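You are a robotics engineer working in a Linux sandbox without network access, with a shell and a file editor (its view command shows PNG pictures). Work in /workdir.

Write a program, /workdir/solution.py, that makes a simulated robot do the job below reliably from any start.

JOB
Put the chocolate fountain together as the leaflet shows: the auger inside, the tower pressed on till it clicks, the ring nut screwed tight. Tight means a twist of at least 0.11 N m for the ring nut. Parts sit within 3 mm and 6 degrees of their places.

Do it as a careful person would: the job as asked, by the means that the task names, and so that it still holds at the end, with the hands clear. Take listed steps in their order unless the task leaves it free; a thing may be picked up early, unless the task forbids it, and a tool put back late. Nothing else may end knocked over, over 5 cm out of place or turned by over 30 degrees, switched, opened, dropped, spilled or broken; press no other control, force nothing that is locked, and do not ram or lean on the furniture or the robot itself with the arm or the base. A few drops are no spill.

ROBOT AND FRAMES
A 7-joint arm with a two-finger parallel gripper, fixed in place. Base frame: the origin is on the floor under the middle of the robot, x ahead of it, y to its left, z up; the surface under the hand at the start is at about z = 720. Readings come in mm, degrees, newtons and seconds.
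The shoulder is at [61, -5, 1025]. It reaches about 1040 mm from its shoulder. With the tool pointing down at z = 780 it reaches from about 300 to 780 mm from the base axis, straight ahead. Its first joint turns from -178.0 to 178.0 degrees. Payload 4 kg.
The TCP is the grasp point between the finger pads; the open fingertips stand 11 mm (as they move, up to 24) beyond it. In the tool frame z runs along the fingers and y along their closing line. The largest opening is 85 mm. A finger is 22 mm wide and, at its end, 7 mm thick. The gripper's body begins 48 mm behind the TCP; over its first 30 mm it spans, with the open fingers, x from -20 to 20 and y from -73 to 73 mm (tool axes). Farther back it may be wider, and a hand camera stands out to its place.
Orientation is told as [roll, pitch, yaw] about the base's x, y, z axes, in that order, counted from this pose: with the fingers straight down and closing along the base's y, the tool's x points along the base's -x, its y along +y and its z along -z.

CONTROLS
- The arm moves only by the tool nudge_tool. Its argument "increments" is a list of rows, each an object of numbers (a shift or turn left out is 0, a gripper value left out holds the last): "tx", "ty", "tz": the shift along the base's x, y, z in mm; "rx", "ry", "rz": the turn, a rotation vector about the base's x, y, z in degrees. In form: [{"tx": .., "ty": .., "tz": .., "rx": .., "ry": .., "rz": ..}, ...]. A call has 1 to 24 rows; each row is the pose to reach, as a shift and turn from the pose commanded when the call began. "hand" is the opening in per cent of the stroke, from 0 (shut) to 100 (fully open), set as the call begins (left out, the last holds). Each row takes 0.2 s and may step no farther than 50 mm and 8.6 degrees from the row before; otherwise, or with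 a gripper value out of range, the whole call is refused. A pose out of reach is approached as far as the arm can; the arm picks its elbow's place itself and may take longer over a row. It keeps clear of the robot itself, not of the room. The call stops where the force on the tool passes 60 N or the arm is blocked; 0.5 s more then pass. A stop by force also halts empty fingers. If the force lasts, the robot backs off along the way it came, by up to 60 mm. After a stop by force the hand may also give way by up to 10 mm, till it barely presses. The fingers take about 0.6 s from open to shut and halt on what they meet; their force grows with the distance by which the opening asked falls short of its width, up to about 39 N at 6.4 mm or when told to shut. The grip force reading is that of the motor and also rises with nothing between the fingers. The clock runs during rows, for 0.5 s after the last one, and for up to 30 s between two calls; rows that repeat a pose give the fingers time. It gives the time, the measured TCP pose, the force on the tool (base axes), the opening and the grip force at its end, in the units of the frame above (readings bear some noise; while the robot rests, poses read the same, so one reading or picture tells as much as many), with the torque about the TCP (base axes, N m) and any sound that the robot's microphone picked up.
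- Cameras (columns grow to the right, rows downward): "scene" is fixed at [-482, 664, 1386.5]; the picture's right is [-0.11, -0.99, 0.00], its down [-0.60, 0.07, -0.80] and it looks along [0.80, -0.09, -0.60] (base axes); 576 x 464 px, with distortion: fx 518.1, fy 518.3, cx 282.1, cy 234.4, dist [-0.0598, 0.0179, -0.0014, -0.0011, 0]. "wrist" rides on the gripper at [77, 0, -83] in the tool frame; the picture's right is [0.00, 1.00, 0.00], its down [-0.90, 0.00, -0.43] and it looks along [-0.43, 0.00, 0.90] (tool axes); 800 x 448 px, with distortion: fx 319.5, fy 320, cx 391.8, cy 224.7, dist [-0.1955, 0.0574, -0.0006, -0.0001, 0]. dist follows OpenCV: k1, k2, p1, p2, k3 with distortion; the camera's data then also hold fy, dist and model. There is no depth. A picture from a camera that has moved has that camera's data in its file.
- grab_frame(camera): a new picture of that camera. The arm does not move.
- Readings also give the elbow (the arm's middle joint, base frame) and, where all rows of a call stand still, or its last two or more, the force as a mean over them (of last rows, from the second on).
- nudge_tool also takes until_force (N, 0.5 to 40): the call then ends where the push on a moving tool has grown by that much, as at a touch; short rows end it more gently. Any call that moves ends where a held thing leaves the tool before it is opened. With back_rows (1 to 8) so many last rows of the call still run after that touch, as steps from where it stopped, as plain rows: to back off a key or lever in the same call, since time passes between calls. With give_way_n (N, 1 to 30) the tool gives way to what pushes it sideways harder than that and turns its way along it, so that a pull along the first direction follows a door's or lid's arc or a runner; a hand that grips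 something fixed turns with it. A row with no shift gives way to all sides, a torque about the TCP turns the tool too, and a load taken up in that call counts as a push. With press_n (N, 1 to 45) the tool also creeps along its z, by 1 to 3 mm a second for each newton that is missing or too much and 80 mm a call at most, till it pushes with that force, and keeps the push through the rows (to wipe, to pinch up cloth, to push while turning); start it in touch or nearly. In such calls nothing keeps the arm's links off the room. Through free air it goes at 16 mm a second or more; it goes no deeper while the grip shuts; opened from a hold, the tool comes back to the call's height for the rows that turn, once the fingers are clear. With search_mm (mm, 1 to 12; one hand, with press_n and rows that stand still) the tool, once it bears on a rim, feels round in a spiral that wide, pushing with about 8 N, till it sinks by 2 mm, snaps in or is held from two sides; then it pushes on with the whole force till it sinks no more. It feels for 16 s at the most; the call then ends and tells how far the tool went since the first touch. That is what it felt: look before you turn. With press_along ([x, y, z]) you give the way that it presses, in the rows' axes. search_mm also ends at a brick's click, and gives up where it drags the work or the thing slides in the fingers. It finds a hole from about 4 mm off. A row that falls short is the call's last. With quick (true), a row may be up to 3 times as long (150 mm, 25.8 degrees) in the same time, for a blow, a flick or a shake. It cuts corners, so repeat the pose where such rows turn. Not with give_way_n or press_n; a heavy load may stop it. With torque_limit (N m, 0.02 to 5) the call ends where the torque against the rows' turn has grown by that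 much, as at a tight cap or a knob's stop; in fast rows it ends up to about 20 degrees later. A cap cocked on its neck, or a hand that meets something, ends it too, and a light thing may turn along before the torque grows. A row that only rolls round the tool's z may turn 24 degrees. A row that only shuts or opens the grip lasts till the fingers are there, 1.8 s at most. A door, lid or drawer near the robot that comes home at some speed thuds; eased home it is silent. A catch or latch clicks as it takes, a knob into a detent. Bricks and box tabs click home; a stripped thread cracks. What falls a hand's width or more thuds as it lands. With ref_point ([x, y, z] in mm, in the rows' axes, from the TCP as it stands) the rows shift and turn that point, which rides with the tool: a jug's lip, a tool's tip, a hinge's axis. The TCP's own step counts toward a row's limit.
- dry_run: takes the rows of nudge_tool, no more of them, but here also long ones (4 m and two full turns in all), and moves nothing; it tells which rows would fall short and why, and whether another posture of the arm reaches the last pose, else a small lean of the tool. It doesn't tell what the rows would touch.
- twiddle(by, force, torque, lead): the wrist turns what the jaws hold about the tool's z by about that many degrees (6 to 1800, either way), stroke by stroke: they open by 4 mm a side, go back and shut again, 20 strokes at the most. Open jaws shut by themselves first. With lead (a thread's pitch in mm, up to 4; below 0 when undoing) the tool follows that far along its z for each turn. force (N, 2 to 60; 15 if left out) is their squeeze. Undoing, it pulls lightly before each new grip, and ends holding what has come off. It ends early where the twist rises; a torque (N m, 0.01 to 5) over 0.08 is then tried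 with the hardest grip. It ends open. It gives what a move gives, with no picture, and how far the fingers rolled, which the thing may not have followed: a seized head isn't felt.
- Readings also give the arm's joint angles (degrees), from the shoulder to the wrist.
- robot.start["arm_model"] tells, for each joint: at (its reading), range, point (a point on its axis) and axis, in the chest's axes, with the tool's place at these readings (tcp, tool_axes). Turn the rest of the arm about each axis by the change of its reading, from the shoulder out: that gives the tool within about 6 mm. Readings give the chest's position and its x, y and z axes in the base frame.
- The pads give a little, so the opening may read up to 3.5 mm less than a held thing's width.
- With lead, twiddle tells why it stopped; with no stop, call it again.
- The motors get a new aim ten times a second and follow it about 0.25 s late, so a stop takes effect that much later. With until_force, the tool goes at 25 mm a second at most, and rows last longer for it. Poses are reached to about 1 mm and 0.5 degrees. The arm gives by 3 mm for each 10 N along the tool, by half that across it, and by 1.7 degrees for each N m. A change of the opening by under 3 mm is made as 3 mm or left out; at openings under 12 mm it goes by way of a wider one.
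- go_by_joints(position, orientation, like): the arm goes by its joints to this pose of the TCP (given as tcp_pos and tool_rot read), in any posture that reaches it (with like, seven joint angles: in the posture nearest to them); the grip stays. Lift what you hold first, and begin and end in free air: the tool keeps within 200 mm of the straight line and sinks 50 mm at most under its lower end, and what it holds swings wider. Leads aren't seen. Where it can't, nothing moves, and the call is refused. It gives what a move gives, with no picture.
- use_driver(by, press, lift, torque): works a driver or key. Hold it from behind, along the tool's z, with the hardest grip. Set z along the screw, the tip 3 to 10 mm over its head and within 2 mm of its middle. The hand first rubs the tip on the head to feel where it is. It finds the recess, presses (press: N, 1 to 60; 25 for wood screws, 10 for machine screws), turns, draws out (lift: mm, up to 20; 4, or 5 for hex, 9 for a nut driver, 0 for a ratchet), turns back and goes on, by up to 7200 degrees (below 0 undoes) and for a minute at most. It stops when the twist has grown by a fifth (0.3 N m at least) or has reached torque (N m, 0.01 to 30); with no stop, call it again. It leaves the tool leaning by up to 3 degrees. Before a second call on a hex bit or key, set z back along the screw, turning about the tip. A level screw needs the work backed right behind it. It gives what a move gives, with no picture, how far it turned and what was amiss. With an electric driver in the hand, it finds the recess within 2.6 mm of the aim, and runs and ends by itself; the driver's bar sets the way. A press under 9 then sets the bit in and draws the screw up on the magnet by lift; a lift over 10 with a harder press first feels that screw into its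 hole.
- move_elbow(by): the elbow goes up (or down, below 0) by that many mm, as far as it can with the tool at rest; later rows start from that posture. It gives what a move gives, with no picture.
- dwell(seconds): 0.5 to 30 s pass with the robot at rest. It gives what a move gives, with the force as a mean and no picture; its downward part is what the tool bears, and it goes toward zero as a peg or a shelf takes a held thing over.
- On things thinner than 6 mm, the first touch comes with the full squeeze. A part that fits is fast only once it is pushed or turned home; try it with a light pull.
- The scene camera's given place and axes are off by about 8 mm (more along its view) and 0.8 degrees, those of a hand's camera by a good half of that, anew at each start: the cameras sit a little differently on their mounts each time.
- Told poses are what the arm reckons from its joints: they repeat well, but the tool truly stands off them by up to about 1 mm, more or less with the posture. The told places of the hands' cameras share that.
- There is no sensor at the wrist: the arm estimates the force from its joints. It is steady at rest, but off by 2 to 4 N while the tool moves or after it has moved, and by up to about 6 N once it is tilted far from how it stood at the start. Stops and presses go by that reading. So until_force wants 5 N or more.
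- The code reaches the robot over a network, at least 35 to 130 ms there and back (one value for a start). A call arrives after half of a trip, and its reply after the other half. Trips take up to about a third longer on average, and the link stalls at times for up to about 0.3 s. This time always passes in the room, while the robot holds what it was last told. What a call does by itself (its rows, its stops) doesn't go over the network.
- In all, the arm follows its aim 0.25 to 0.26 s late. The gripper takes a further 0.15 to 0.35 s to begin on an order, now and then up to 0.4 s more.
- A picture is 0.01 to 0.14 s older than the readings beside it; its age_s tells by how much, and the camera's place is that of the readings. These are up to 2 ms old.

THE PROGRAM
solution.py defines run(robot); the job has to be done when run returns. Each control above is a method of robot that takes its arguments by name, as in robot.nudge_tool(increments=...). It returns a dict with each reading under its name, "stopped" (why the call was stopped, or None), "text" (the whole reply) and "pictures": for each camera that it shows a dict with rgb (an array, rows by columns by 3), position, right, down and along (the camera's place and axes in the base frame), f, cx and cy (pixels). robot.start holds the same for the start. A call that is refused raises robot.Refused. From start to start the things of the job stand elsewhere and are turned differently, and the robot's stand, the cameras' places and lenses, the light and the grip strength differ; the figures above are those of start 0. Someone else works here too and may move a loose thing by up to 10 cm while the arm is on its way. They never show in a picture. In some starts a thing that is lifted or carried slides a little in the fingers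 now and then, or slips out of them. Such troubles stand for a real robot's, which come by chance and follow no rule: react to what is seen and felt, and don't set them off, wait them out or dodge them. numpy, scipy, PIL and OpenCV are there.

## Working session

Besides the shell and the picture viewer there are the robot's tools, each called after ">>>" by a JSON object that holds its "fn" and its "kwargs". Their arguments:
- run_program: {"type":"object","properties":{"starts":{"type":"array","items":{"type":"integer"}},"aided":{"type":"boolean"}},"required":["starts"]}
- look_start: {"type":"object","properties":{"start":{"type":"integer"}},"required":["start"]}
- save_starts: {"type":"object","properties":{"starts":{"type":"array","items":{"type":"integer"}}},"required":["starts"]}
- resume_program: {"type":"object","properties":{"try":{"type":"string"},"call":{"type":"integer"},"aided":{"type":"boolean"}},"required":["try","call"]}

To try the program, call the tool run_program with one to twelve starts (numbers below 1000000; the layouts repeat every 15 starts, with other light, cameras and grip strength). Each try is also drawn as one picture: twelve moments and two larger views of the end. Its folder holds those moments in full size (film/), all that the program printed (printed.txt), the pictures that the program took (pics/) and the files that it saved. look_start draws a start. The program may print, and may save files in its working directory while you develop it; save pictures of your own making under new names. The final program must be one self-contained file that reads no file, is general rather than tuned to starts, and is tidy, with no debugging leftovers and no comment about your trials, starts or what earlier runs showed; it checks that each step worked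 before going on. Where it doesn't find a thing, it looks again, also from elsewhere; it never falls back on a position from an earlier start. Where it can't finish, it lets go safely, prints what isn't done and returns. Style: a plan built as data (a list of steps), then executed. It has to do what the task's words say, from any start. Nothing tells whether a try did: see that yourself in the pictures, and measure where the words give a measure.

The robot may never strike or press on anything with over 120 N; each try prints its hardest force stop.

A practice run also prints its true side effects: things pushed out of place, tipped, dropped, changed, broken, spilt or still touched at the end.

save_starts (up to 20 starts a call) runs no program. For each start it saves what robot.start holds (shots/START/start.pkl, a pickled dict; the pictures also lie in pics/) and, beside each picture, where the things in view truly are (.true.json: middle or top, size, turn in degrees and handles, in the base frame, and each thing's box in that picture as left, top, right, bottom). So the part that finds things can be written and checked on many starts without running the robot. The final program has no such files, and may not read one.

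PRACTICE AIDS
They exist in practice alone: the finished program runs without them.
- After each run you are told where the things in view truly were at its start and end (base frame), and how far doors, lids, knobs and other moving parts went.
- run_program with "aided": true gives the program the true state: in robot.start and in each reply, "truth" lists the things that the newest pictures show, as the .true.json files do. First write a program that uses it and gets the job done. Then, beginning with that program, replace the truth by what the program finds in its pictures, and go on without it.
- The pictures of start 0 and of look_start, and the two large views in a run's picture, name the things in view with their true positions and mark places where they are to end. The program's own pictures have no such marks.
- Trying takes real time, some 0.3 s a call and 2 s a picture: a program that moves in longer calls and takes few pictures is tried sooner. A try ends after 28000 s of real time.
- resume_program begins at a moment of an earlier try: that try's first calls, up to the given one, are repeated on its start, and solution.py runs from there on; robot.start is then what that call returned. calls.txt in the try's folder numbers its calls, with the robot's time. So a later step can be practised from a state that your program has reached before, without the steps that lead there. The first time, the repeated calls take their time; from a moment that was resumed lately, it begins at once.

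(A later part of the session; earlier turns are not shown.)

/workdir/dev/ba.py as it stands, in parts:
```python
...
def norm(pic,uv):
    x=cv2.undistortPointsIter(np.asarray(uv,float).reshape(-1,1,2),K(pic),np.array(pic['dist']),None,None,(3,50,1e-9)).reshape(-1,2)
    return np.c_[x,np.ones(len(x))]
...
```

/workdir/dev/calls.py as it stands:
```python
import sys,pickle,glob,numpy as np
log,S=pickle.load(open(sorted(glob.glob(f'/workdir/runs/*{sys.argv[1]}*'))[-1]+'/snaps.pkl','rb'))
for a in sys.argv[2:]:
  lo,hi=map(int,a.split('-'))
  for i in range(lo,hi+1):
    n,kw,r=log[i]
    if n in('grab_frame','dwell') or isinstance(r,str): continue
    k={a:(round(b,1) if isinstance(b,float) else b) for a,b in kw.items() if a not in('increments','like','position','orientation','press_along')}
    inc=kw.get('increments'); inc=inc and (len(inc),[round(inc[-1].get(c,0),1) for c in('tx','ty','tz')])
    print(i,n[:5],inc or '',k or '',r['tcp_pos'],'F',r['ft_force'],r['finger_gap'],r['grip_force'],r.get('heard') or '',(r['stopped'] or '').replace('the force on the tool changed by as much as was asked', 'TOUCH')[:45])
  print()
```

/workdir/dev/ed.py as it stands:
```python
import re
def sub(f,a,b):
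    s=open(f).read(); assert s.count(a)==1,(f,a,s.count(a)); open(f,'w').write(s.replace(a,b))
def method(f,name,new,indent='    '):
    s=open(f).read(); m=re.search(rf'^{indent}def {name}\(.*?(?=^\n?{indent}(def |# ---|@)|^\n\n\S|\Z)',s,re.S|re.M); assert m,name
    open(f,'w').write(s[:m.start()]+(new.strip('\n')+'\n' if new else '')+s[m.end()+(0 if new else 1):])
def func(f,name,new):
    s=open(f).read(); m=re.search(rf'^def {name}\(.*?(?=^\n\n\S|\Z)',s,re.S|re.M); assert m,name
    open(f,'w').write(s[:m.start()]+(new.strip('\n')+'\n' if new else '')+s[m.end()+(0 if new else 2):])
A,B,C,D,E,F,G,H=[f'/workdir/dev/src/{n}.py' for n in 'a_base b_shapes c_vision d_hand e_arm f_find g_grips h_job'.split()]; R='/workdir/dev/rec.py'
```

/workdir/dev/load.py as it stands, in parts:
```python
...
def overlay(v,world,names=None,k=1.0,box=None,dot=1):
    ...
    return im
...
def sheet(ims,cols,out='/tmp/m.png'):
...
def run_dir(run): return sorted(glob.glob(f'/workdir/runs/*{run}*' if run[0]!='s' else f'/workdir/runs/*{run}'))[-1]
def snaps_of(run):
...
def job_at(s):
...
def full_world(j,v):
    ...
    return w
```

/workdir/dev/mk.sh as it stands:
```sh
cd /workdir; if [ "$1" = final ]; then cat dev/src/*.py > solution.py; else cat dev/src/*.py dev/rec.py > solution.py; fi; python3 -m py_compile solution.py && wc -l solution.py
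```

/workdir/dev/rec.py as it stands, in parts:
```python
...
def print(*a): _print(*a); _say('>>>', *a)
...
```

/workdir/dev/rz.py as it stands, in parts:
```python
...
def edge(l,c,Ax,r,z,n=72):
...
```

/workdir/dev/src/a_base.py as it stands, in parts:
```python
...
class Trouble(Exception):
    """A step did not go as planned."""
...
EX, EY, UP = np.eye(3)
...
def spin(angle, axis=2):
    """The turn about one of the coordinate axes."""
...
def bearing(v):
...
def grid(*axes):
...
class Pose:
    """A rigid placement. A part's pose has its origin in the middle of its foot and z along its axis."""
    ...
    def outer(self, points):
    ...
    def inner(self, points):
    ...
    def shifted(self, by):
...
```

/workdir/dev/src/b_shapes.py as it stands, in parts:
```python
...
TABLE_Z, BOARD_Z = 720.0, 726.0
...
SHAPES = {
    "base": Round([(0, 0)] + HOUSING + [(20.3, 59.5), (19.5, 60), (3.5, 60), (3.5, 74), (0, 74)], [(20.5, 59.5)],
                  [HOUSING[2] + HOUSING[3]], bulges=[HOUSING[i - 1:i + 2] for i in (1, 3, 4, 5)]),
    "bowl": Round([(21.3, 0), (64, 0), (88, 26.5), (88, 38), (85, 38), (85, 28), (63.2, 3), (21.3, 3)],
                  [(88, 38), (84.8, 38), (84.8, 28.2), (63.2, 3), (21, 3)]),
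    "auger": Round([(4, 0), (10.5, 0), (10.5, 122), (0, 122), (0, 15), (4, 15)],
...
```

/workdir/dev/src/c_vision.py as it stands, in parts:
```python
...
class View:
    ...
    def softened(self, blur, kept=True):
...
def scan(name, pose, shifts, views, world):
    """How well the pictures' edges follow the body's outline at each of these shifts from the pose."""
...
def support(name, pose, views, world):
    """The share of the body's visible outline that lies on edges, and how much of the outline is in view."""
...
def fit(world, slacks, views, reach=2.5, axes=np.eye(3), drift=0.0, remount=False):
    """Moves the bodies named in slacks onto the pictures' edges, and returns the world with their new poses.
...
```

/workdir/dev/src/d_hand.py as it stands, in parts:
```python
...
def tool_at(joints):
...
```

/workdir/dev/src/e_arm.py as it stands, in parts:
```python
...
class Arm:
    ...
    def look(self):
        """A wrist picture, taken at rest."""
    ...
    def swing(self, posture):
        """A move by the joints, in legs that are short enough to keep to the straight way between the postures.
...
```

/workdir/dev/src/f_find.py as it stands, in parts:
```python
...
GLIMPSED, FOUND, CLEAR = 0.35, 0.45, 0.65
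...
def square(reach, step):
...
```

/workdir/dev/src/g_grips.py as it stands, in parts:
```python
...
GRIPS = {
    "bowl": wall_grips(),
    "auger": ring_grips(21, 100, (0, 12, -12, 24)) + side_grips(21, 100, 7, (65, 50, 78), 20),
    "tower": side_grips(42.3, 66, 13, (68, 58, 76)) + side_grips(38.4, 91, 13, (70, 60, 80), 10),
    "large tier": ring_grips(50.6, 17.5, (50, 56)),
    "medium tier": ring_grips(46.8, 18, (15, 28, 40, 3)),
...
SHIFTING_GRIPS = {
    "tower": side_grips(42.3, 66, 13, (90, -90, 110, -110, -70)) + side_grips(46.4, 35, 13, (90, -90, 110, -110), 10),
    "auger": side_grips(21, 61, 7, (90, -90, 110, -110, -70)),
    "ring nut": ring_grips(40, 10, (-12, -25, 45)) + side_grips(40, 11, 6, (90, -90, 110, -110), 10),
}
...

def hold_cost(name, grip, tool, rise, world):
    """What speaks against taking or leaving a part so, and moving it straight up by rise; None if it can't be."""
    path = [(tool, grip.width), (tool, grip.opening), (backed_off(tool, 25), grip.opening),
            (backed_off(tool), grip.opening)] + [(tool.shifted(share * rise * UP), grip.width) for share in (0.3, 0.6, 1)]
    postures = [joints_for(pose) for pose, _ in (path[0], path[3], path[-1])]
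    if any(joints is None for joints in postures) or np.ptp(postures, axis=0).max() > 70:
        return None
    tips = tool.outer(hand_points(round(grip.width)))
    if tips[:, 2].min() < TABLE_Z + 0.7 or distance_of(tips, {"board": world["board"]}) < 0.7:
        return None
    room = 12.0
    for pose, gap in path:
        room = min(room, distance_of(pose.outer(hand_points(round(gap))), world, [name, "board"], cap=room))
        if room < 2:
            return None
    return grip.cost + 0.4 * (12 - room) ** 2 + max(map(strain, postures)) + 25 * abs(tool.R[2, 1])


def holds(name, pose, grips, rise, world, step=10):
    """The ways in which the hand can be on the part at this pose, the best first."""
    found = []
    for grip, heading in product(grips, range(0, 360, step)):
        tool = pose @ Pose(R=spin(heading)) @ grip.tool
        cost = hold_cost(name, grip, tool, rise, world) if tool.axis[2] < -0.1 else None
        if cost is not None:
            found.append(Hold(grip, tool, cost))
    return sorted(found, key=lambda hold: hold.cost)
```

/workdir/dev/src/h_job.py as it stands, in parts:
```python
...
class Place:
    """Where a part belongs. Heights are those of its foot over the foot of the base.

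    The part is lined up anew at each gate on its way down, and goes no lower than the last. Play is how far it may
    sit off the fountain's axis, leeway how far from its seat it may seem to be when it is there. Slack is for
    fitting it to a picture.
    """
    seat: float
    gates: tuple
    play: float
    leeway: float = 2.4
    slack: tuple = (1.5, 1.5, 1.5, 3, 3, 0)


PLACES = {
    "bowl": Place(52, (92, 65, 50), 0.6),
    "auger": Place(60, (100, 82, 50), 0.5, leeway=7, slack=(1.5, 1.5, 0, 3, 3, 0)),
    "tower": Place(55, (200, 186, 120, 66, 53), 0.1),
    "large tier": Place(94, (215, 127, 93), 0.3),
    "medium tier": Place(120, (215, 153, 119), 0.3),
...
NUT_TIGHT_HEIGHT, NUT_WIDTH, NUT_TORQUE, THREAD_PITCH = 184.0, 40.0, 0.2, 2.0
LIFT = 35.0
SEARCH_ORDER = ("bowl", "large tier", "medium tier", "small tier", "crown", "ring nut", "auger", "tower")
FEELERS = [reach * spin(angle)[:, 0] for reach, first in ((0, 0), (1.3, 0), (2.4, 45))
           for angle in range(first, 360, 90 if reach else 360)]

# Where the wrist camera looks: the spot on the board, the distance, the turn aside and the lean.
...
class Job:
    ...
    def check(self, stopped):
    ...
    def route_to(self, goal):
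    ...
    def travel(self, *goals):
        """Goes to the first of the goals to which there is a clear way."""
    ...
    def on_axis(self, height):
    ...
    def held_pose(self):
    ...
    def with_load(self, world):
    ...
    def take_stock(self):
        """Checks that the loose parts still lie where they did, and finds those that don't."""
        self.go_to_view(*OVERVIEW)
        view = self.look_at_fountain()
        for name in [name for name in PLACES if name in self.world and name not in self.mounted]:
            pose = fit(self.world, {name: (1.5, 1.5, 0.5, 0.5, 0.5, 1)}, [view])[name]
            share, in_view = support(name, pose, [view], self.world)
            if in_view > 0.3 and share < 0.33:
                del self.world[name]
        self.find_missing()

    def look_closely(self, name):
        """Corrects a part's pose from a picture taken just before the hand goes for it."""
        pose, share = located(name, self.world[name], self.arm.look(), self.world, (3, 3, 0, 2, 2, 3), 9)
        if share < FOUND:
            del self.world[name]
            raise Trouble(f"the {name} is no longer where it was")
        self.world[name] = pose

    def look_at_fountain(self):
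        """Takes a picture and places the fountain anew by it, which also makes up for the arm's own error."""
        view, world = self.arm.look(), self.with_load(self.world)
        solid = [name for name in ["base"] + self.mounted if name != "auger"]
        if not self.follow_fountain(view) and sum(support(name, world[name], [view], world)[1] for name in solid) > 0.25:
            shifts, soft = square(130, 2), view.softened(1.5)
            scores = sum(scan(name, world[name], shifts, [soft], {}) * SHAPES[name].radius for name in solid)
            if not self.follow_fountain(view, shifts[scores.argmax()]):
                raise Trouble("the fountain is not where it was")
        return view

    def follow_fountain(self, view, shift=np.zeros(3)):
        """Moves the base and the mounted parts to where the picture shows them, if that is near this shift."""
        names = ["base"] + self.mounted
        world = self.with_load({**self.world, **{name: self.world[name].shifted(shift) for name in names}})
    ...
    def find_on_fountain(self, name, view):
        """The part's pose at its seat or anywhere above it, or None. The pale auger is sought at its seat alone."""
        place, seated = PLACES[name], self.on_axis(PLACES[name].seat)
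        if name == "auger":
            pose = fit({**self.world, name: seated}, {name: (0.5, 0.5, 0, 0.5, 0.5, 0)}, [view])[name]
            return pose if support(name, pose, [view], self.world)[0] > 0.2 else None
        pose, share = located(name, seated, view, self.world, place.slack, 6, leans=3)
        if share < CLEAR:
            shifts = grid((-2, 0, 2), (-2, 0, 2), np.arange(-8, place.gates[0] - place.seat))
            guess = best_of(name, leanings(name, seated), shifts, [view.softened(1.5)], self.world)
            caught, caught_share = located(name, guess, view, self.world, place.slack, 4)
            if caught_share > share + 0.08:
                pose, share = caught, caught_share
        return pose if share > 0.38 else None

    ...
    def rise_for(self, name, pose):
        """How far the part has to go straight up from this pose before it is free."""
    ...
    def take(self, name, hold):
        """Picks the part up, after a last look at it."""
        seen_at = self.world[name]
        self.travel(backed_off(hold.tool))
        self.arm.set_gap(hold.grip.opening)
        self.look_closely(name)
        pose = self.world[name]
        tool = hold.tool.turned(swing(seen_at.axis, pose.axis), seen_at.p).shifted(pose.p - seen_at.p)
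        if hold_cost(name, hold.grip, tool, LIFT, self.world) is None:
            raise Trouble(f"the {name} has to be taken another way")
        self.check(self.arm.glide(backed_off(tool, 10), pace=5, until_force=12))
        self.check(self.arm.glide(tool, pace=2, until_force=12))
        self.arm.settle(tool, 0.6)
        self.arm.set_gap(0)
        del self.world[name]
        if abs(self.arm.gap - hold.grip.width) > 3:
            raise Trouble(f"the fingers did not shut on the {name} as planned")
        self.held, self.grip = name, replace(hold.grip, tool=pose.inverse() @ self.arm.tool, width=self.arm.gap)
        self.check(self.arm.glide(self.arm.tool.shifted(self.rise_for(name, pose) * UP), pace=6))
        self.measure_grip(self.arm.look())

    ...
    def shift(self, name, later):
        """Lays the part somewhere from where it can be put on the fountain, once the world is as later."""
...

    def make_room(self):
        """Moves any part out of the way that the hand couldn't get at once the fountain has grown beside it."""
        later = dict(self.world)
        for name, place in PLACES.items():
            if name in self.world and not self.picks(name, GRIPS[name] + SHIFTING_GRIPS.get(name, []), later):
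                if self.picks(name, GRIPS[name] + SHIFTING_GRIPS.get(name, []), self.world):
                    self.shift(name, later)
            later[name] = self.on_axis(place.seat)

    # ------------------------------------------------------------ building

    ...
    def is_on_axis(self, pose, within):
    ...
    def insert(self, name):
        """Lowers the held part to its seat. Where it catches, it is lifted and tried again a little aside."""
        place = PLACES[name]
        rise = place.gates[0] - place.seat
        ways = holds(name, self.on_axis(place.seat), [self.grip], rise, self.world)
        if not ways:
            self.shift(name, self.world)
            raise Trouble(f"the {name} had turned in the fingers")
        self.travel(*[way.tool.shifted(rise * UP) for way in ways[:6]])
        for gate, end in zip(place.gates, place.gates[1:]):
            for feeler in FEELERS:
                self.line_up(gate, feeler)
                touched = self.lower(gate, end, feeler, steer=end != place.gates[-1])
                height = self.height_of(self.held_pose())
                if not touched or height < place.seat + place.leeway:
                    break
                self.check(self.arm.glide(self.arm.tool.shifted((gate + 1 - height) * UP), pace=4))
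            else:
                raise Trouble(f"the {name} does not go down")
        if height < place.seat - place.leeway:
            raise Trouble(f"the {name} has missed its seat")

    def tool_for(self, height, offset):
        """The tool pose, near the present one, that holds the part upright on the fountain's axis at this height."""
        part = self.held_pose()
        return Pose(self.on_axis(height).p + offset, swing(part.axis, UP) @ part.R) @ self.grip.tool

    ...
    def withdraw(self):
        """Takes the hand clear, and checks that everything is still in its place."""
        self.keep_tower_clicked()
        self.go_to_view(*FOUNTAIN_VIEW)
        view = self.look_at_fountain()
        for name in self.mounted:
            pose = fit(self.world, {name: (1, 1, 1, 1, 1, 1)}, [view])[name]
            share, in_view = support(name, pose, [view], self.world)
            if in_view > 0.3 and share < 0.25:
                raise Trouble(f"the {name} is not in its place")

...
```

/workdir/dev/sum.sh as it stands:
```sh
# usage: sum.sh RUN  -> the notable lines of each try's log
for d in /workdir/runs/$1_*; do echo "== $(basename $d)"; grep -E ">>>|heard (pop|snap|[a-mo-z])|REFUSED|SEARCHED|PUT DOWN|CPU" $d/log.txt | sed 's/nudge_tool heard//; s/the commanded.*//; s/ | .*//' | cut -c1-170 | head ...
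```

```bash
cd /workdir; g() { awk "/TAKE $2/{f=1} f{print} /SEAT $2/{exit}" runs/044_start$1/log.txt | grep -E "$4" | sed 's/nudge_tool heard//; s/ERR/E/g; s/^\[\([0-9]*\) \(p[0-9]*\) [0-9]*s\] */\1 \2 /; s/  */ /g' | cut -c1-110 | head -$3; echo; }; g 57 "crown" 14 "lower|>>>|pop|snap"; g 57 crown 5 "grip"; g 56 "medium tier" 14 "lower|>>>|pop|snap|grip|TAKE";  awk '{n=substr($1,2)+0; if(n>=110 && n<=172) print}' runs/044_start48/log.txt | cut -c1-150; grep -B3 -A2 "no clear way" runs/044_start48/log.txt | cut -c1-170
```

```text
380 p68 lower [ -0. 0.3 218.3] -> [ 0.7 -0.5 205.2] F [0.2 1.3 0.9]
388 p69 lower [ 0. -0.8 205.6] -> [ 0.3 -0.9 200.5] F [0.2 1.5 2. ]
397 p70 lower [ 0.5 0.2 205. ] -> [ 0.3 -0.8 200.8] F [ 1.1 -0.2 0.6]
405 p71 lower [ -0.2 0.2 205.2] -> [ 0.2 0.2 200.6] F [ 1.1 2. -0.1]
411 p72 lower [ -0.1 0.5 205.1] -> [ -0.1 0.5 200.6] F [0. 1.4 1.3]
419 p73 lower [ 0.1 -0.2 205.1] -> [ 0.2 -0.2 196.8] F [0.8 1.2 2.6]
433 p75 lower [ -0.6 -1.5 205.4] -> [ 0.1 -0.5 200.8] F [1.5 1.9 2. ]
442 p76 lower [ -0.1 -0.5 204.6] -> [ 0.3 -0.3 200.8] F [0. 1.2 0.9]
449 p77 lower [ -0.3 -0. 205.5] -> [ 0.1 -0.1 200.7] F [1.4 1. 1. ]
458 p78 lower [ 0.4 -0.5 204.9] -> [ 0.6 -0. 200.3] F [0.4 1.7 1. ]
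459 p78 >>> put the crown on: the crown does not go down
465 p79 lower [ 0.3 0.1 217.8] -> [ -0.6 -0.3 205.4] F [0.4 0.6 0.2]
473 p80 lower [ 0.4 0.4 204.8] -> [ 0.2 -0.2 180.7] F [2.1 1.4 1.4]

374 p67 grip [-0. -0.8 -0.4] 0.4deg sup 0.82 at [-158.9 277.9 34.9] tilt 0.6 E [-0.5 0. 0.7] tilt 1/0
378 p68 grip [-0.3 0.1 -0. ] 0.2deg sup 0.73 at [ -0.2 0.2 216.4] tilt 0.1 E [-0.8 0.2 1.3] tilt 0/1
382 p69 grip [-0.3 -0. 0.1] 0.2deg sup 0.76 at [ 0.3 -0.7 205.3] tilt 0.1 E [-1.2 -0.6 0.9] tilt 0/1
391 p70 grip [0.3 0.3 0.4] 0.2deg sup 0.76 at [ 0.1 -1. 205.9] tilt 0.1 E [-1.2 -0. 0.2] tilt 0/0
400 p71 grip [-0.2 0. -0.2] 0.2deg sup 0.76 at [ 0.8 -0.1 205.5] tilt 0.5 E [-0.8 -0.2 1. ] tilt 0/0

185 p34 TAKE medium tier cost 28 lean 15 open 62.8 [ 82. 56. 0. 72. 10. 64. -148.]
200 p36 grip [0.6 1. 0.3] 0.3deg sup 0.74 at [-177.6 -8.4 34.8] tilt 0.4 E [-1.9 0.2 1.2] tilt 0/0
206 p37 grip [-0.2 -2.2 -0.1] 0.4deg sup 0.80 at [ 149.1 -244.1 34.1] tilt 0.5 E [-1.2 -0.6 0.6] tilt 1/0
212 p38 >>> slide the medium tier down the tower: the medium tier had turned in the fingers
216 p39 TAKE medium tier cost 28 lean 15 open 62.8 [ 38. 55. 0. 74. 11. 62. -145.]
227 p41 grip [ 0.4 1.4 -0.1] 0.2deg sup 0.82 at [ 147.6 -241.9 34.9] tilt 0.3 E [-1.6 0.5 1.3] tilt 0/0
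232 p42 grip [-1.1 -2.4 0.3] 0.2deg sup 0.76 at [ -2.5 0.9 214.3] tilt 0.3 E [-1.3 -0.5 0.8] tilt 0/0
238 p42 lower [ 0.1 0.2 214.4] -> [ 0.2 0.2 153.2] F [ 0.2 -1. -0.3]
240 p43 grip [ 0.1 0.1 -0.4] 0.1deg sup 0.71 at [ 0. -0.2 153.3] tilt 0.3 E [-0.8 -0.4 1.3] tilt 0/0
243 p43 lower [ 0.1 -0.1 153.1] -> [ -0.7 -0.1 145.7] F [-0.2 -1.6 1. ]
246 p44 grip [ 0.1 -0. 0.2] 0.3deg sup 0.72 at [ -0.5 0.2 153.8] tilt 0.1 E [-1.3 -0.7 0.6] tilt 0/0
252 p44 lower [ 0.3 0.6 152.4] -> [ -0.2 -0.2 146. ] F [ 0.7 -2.3 0.1]
255 p45 grip [ 0. -0.1 0. ] 0.1deg sup 0.70 at [ 1.4 -0.5 152.5] tilt 0.2 E [-1.4 -0.4 0.6] tilt 0/0
261 p45 lower [ -0.2 -0.8 153.3] -> [ 0.2 0.1 142.9] F [ 0. -1.1 -0.9]

[115 p23 201s]   grip [ 0.2 -0.7 -0.9] 0.4deg sup 0.76 at [ 148.1 -118.9   61.2] tilt 93.1 ERR [-0.9  1.2  1.8] tilt 93/94
[115 p23 201s]   gap 46.3
[115 p23 201s] PUT DOWN tower [344.9 465.2 758.2]
[119 p24 212s]   grip [-0.5  0.6 -0.7] 0.4deg sup 0.87 at [  48.3 -172.9   62.2] tilt 94.4 ERR [0.4 1.4 2.1] tilt 94/95
[121 p24 216s] nudge_tool heard None | stopped in row 7: TOUCH [344.6, 465.2, 759.6] [-0.3, -0.6, 0.7] 46.0 
[125 p25 221s] TAKE tower cost 16 lean 38 open 64.3 [  44.   47.    0.  126.   39.  -32. -160.]
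[133 p26 242s] >>> press the tower on over the auger: the tower is no longer where it was
[147 p30 262s] SEARCHED {'tower': ([341.0, 423.0, 749.0], 94)}
[147 p30 262s] TAKE tower cost 7 lean 26 open 64.3 [ 43.  46.   0. 109. -63.  26. -58.]
[151 p31 278s]   close look 0.70 [-0.4 -0.5  0.1] 0.2deg ERR [0.5 1.  0.8] tilt 94/94
[155 p31 286s] >>> press the tower on over the auger: the fingers did not shut on the tower as planned
[169 p35 304s] SEARCHED {'tower': ([340.0, 422.0, 749.0], 94)}
[169 p35 304s] TAKE tower cost 7 lean 26 open 64.3 [ 43.  45.   0. 110. -63.  26. -58.]
[239 p44 423s]   close look 0.89 [-1.1 -0.2 -0. ] 0.0deg ERR [-0.6  1.1  1.2] tilt 0/0
[250 p45 436s]   grip [ 0.3 -0.7 -0.1] 0.2deg sup 0.89 at [ 156.7 -262.4   34.9] tilt 0.1 ERR [-1.1  0.2  1.1] tilt 0/0
[250 p45 436s]   gap 50.7
[250 p45 436s] >>> slide the large tier down the tower: there is no clear way for the hand
[253 p45 446s] REFUSED go_by_joints it found no way there; nothing moved
[264 p46 462s]   grip [ 0.4 -0.6  0.3] 1.1deg sup 0.83 at [  2.    0.8 212.6] tilt 1.3 ERR [-0.4  1.1  1.1] tilt 1/1
```

```bash
cd /workdir; export OMP_NUM_THREADS=1 OPENBLAS_NUM_THREADS=1; python3 dev/calls.py 044_start48 152-156 | cut -c1-130; python3 dev/calls.py 044_start48 173-178 | cut -c1-130; cat > /tmp/t.py <<'EOF'
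exec(open('/workdir/dev/load.py').read())
log,S=snaps_of('044_start48'); ims=[]
for k in (25,26,31):
    j,v=job_at(S[k]); print(k,j.world['tower'].outer(SHAPES['tower'].middle),bearing(j.world['tower'].axis),S[k]['truth'].get('tower')); ims.append(overlay(v,j.world,['tower']))
log,S=snaps_of('044_start59'); import re
k=int(re.search(r'p(\d+) \d+s\] >>> slide the large',open(run_dir('044_start59')+'/log.txt').read()).group(1)); j,v=job_at(S[k]); w=full_world(j,v); print(k,j.held,{n:np.round(support(n,w[n],[v],w),2) for n in ['base']+j.mounted}); ims.append(overlay(v,w,['base']+j.mounted))
sheet(ims,2)
EOF
python3 /tmp/t.py
```

```text
152 nudge (9, [-6.1, 18.1, -40.1]) {'until_force': 12} [340.4, 420.5, 766.7] F [-0.6, -2.3, 1.3] 64.5 0.0  
153 nudge (6, [-0.8, 4.4, -9.4]) {'until_force': 12} [340.4, 424.7, 757.3] F [-0.5, -1.8, 0.6] 64.5 0.0  
154 nudge (1, [-0.8, 0.2, -0.0])  [339.2, 425.1, 757.2] F [-0.4, -2.9, 0.5] 64.5 0.1  
155 nudge (4, [0, 0, 0]) {'hand': 0.0} [339.3, 424.9, 757.4] F [-0.5, -3.0, 0.4] 45.5 39.5  
156 nudge (4, [0, 0, 0]) {'hand': 67.6} [339.3, 424.9, 757.4] F [-0.5, -2.9, 0.5] 58.0 0.0  

174 nudge (10, [-6.5, 18.1, -40.7]) {'until_force': 12} [339.8, 419.9, 766.0] F [1.2, -1.0, 0.2] 64.7 0.1  
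175 nudge (5, [-1.0, 4.2, -8.8]) {'until_force': 12} [338.6, 423.8, 757.2] F [0.8, -1.7, 0.3] 64.7 0.0  
176 nudge (4, [0, 0, 0]) {'hand': 0.0} [338.8, 423.6, 757.2] F [0.5, -1.7, 0.0] 45.2 38.7  
177 nudge (6, [0.0, 0.0, 35.0])  [338.8, 424.2, 792.1] F [0.6, -0.6, -2.5] 45.2 38.5  

25 [353.01 426.01 749.72] -75.24283312256769 {'name': 'fountain tower', 'centre': [340.0, 421.0, 748.0], 'size': [51.0, 51.0, 146.0], 'yaw': -159.0, 'tilt': 94, 'foot_top_z': [706.0, 789.0]}
26 [357.09 426.09 751.05] -77.54520856704563 {'name': 'fountain tower', 'centre': [340.0, 421.0, 748.0], 'size': [51.0, 51.0, 146.0], 'yaw': -159.0, 'tilt': 94, 'foot_top_z': [706.0, 789.0]}
31 [341.1  422.61 748.77] -73.62190625812019 {'name': 'fountain tower', 'centre': [340.0, 421.0, 748.0], 'size': [51.0, 51.0, 146.0], 'yaw': -159.0, 'tilt': 94, 'foot_top_z': [706.0, 789.0]}
35 large tier {'base': array([0., 0.]), 'bowl': array([0., 0.]), 'auger': array([0.2 , 0.12]), 'tower': array([0.28, 0.65])}
```

View /tmp/m.png

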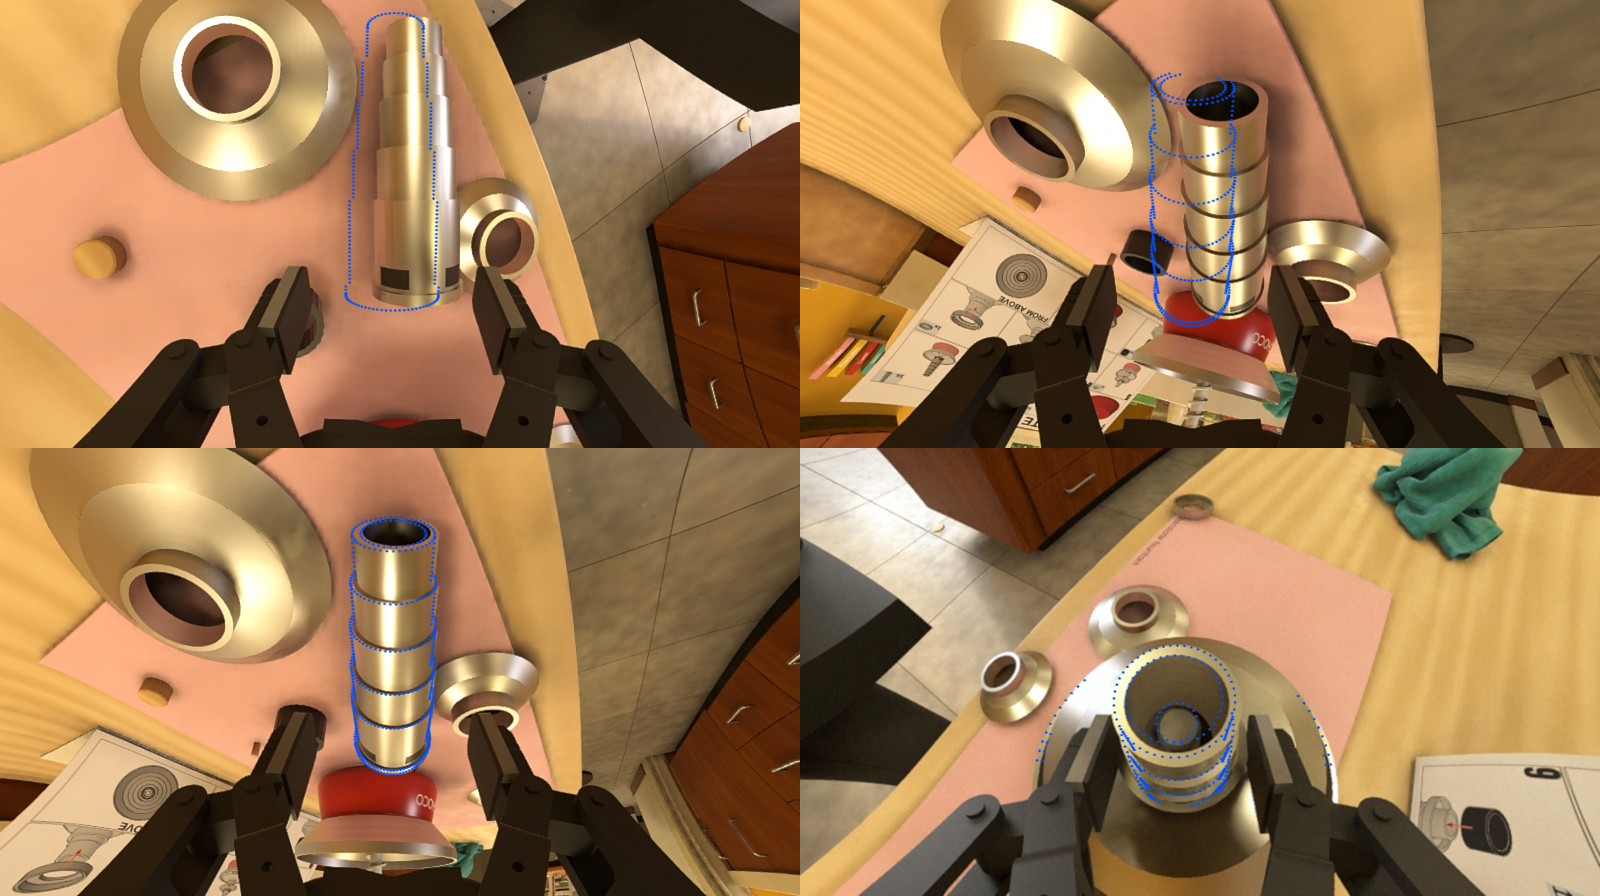

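```bash
cd /workdir; export OMP_NUM_THREADS=1 OPENBLAS_NUM_THREADS=1
cat > /tmp/p.py <<'EOF'
exec(open('/workdir/dev/ed.py').read())
# feelers
sub(H,'''FEELERS = [reach * spin(angle)[:, 0] for reach, first in ((0, 0), (1.3, 0), (2.4, 45))
           for angle in range(first, 360, 90 if reach else 360)]
''','''FEELERS = [np.sqrt(index) * spin(137.5 * index)[:, 0] for index in range(11)]
''')
sub(H,'''Play is how far it may
    sit off the fountain's axis, leeway how far from its seat it may seem to be when it is there. Slack is for
    fitting it to a picture.''','''Play is how far it may
    sit off the fountain's axis, leeway how far from its seat it may seem to be when it is there. Slack is for
    fitting it to a picture.''')
sub(H,'''            for feeler in FEELERS:
''','''            for feeler in np.multiply(FEELERS, max(place.play, 0.3)):
''')
sub(H,'"auger": Place(60, (100, 82, 50), 0.5,','"auger": Place(60, (100, 82, 50), 0.7,')
sub(H,"if abs(self.arm.gap - hold.grip.width) > 3:","if not -3 < self.arm.gap - hold.grip.width < 4.5:")
method(H,'look_at_fountain','''
    def look_at_fountain(self):
        """Takes a picture and places the fountain anew by it, which also makes up for the arm's own error."""
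        view, world = self.arm.look(), self.with_load(self.world)
        solid = [name for name in ["base"] + self.mounted if name != "auger"]
        if self.follow_fountain(view) or sum(support(name, world[name], [view], world)[1] for name in solid) < 0.25:
            return view
        soft = view.softened(1.5)
        for shifts, known in ((square(4, 0.4), world), (square(130, 2), {})):
            scores = sum(scan(name, world[name], shifts, [soft], known) * SHAPES[name].radius for name in solid)
            if self.follow_fountain(view, shifts[scores.argmax()]):
                return view
        raise Trouble("the fountain is not where it was")
''')
sub(H,'''        if share < CLEAR:
            shifts = grid((-2, 0, 2)''','''        if share < FOUND:
            shifts = grid((-2, 0, 2)''')
# room
sub(G,'''def hold_cost(name, grip, tool, rise, world):''','''def hold_cost(name, grip, tool, rise, world, least_room=2.0):''')
sub(G,"        if room < 2:","        if room < least_room:")
sub(G,"def holds(name, pose, grips, rise, world, step=10):","def holds(name, pose, grips, rise, world, step=10, least_room=2.0):")
sub(G,"hold_cost(name, grip, tool, rise, world) if tool.axis","hold_cost(name, grip, tool, rise, world, least_room) if tool.axis")
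sub(H,"if hold_cost(name, hold.grip, tool, LIFT, self.world) is None:","if hold_cost(name, hold.grip, tool, LIFT, self.world, least_room=0.8) is None:")
sub(H,"ways = holds(name, self.on_axis(place.seat), [self.grip], rise, self.world)","ways = holds(name, self.on_axis(place.seat), [self.grip], rise, self.world, least_room=0.2)")
method(H,'picks','''
    def picks(self, name, grips, world, least_room=2.0):
        """The holds with these grips on the part where it is now, the best first."""
        return holds(name, world[name], grips, self.rise_for(name, world[name]), world, least_room=least_room)
''')
method(H,'make_room','''
    def make_room(self):
        """Moves any part out of the way that the hand could hardly get at once the fountain has grown beside it."""
        later = dict(self.world)
        for name, place in PLACES.items():
            grips = GRIPS[name] + SHIFTING_GRIPS.get(name, [])
            if name in self.world and not self.picks(name, grips, later, 5) and self.picks(name, grips, self.world, 5):
                self.shift(name, later)
            later[name] = self.on_axis(place.seat)
''')
# low carry
sub(H,'''        self.travel(*[way.tool.shifted(rise * UP) for way in ways[:6]])
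''','''        goals = [way.tool.shifted(rise * UP) for way in ways[:6]]
        if place.gates[0] > 150 and not self.is_on_axis(self.held_pose(), 30):
            self.carry_beside(goals[0])
        self.travel(*goals)
''')
sub(H,'''    def tool_for(self, height, offset):''','''    def carry_beside(self, goal):
        """Carries the held part low to a side of the fountain, on its way to the tool pose over it.

        Should it slip, it has not far to fall, and the fountain doesn't throw it toward the table's edge.
        """
        def exposure(postures):
            points = np.array([self.arm.tool.p] + [tool_at(posture).p for posture in postures] + [goal.p])
            return np.linalg.norm(np.diff(points, axis=0), axis=1) @ (points[1:, 2] + points[:-1, 2] - 2 * BOARD_Z)

        board, bulk = self.world["board"], SHAPES["bowl"].radius + SHAPES[self.held].radius
        low = goal.shifted((CARRY_HEIGHT - PLACES[self.held].gates[0]) * UP)
        side = np.copysign(1, board.inner(self.held_pose().p)[1] - board.inner(self.world["base"].p)[1])
        routes = [self.route_to(low.shifted((bulk + room) * board.R @ spin(side * angle)[:, 0]))
                  for room, angle in product((25, 60, 95), (85, 110))]
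        for posture in min(filter(None, routes), key=exposure, default=[]):
            self.check(self.arm.swing(posture))

    def tool_for(self, height, offset):''')
sub(H,"LIFT = 35.0","LIFT, CARRY_HEIGHT = 35.0, 45.0")
sub(H,"if in_view > 0.3 and share < 0.25:","if in_view > 0.3 and share < 0.15:")
EOF
python3 /tmp/p.py && sh dev/mk.sh; cat > /tmp/t.py <<'EOF'
exec(open('/workdir/dev/load.py').read())
for run in ('044_start48','044_start49','044_start56','044_start59'):
    log,S=snaps_of(run); print(run)
    for a,b in zip(S,S[1:]):
        if a['held'] and b['held'] and np.linalg.norm((a['tool'][0]-b['tool'][0])[:2])>50 and b['tool'][0][2]>930 and a['held']!='auger':
            j,v=job_at(a); t=time.time(); base=Pose(j.world['base'].p,j.world['board'].R); P=[j.arm.tool.p]
            def sw(q): j.arm.joints=q; j.arm.tool=tool_at(q); P.append(j.arm.tool.p)
            j.arm.swing=sw
            try: j.carry_beside(Pose(*b['tool'])); P.append(None); j.travel(Pose(*b['tool']))
            except Trouble as e: print(e)
            print('  ',a['held'],*['|' if p is None else tuple(base.inner(p).round().astype(int).tolist()) for p in P],'%.1f'%(time.time()-t))
log,S=snaps_of('044_start50'); j,v=job_at(S[-2]); print({n:np.round(support(n,fit(j.world,{n:(1,)*6},[v])[n],[v],j.world),2).tolist() for n in j.mounted})
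EOF
python3 /tmp/t.py
```

```text
1665 solution.py
044_start48
   tower (-136, -211, 65) (-137, -211, 195) (5, -141, 115) | (5, -141, 245) (-7, -4, 270) 2.6
there is no clear way for the hand
   large tier (-84, -293, 74) | 2.3
   medium tier (-133, 118, 76) (-60, 155, 86) | (-60, 155, 276) (-3, -1, 256) 0.5
   small tier (-164, -136, 77) (-163, -138, 117) (-55, -147, 85) | (-55, -147, 275) (-3, -2, 255) 1.9
   crown (-163, 248, 57) (-62, 166, 67) | (-62, 166, 197) (-1, 0, 255) (-1, 0, 240) 0.6
   ring nut (-31, -168, 66) (-46, -125, 76) | (-46, -125, 206) (0, 0, 264) (0, 0, 249) 0.6
044_start49
   tower (97, -159, 65) (97, -160, 105) (3, -138, 154) (3, -138, 114) | (-9, 0, 309) (-9, 0, 269) 2.8
   large tier (-144, -319, 73) (-64, -159, 84) | (-64, -159, 274) (-3, 10, 254) 1.4
   medium tier (-132, 117, 75) (-59, 155, 86) | (-59, 155, 276) (-2, -1, 256) 0.7
   small tier (-176, -43, 77) (-55, -144, 86) | (-55, -144, 276) (-2, 0, 256) 1.9
   crown (-179, 339, 55) (-62, 166, 68) | (-62, 166, 198) (-1, 0, 256) (-1, 0, 241) 1.1
   ring nut (58, -295, 66) (14, -167, 77) | (14, -167, 207) (-1, 0, 265) (-1, 0, 250) 1.4
044_start56
   tower (107, -170, 64) (107, -171, 195) (5, -141, 130) (5, -141, 115) | (5, -141, 375) (-7, -3, 270) 2.0
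   large tier (-131, -270, 74) (-132, -270, 203) (-89, -225, 98) (-89, -225, 83) | (-89, -225, 213) (-4, 9, 268) (-4, 9, 253) 3.6
   medium tier (-63, -275, 76) (-59, -156, 86) | (-59, -156, 276) (-3, 0, 256) 1.5
   small tier (-134, -102, 77) (-132, -104, 92) (-56, -145, 87) | (-56, -145, 277) (-3, 0, 257) 2.2
   crown (-104, 384, 52) (-61, 164, 69) | (-61, 164, 199) (0, -2, 257) (0, -2, 242) 0.9
   ring nut (115, -76, 66) (115, -77, 81) (14, -205, 78) | (14, -205, 118) (-4, -2, 291) (-4, -2, 251) 2.3
044_start59
   tower (179, -252, 59) (179, -253, 190) (13, -165, 195) (13, -165, 115) | (13, -165, 195) (-2, 8, 285) (-2, 8, 270) 3.1
   large tier (-136, -305, 74) (-135, -306, 204) (-57, -179, 100) (-57, -179, 85) | (-57, -179, 275) (4, -11, 255) 2.9
   medium tier (-126, 120, 76) (-59, 155, 87) | (-59, 155, 277) (-3, -1, 257) 1.3
   small tier (-198, -3, 77) (-68, -178, 86) | (-68, -178, 276) (-3, 0, 256) 3.1
   crown (-184, 324, 57) (-61, 165, 69) | (-61, 165, 199) (-1, -1, 257) (-1, -1, 242) 0.9
   ring nut (121, -119, 63) (13, -168, 76) | (13, -168, 206) (-2, -1, 264) (-2, -1, 249) 1.6
{'bowl': [0.69, 0.68], 'auger': [0.0, 0.0], 'tower': [0.77, 0.2], 'large tier': [0.63, 0.27], 'medium tier': [0.21, 0.33], 'small tier': [0.33, 0.38], 'crown': [0.66, 0.73], 'ring nut': [0.76, 0.72]}
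```

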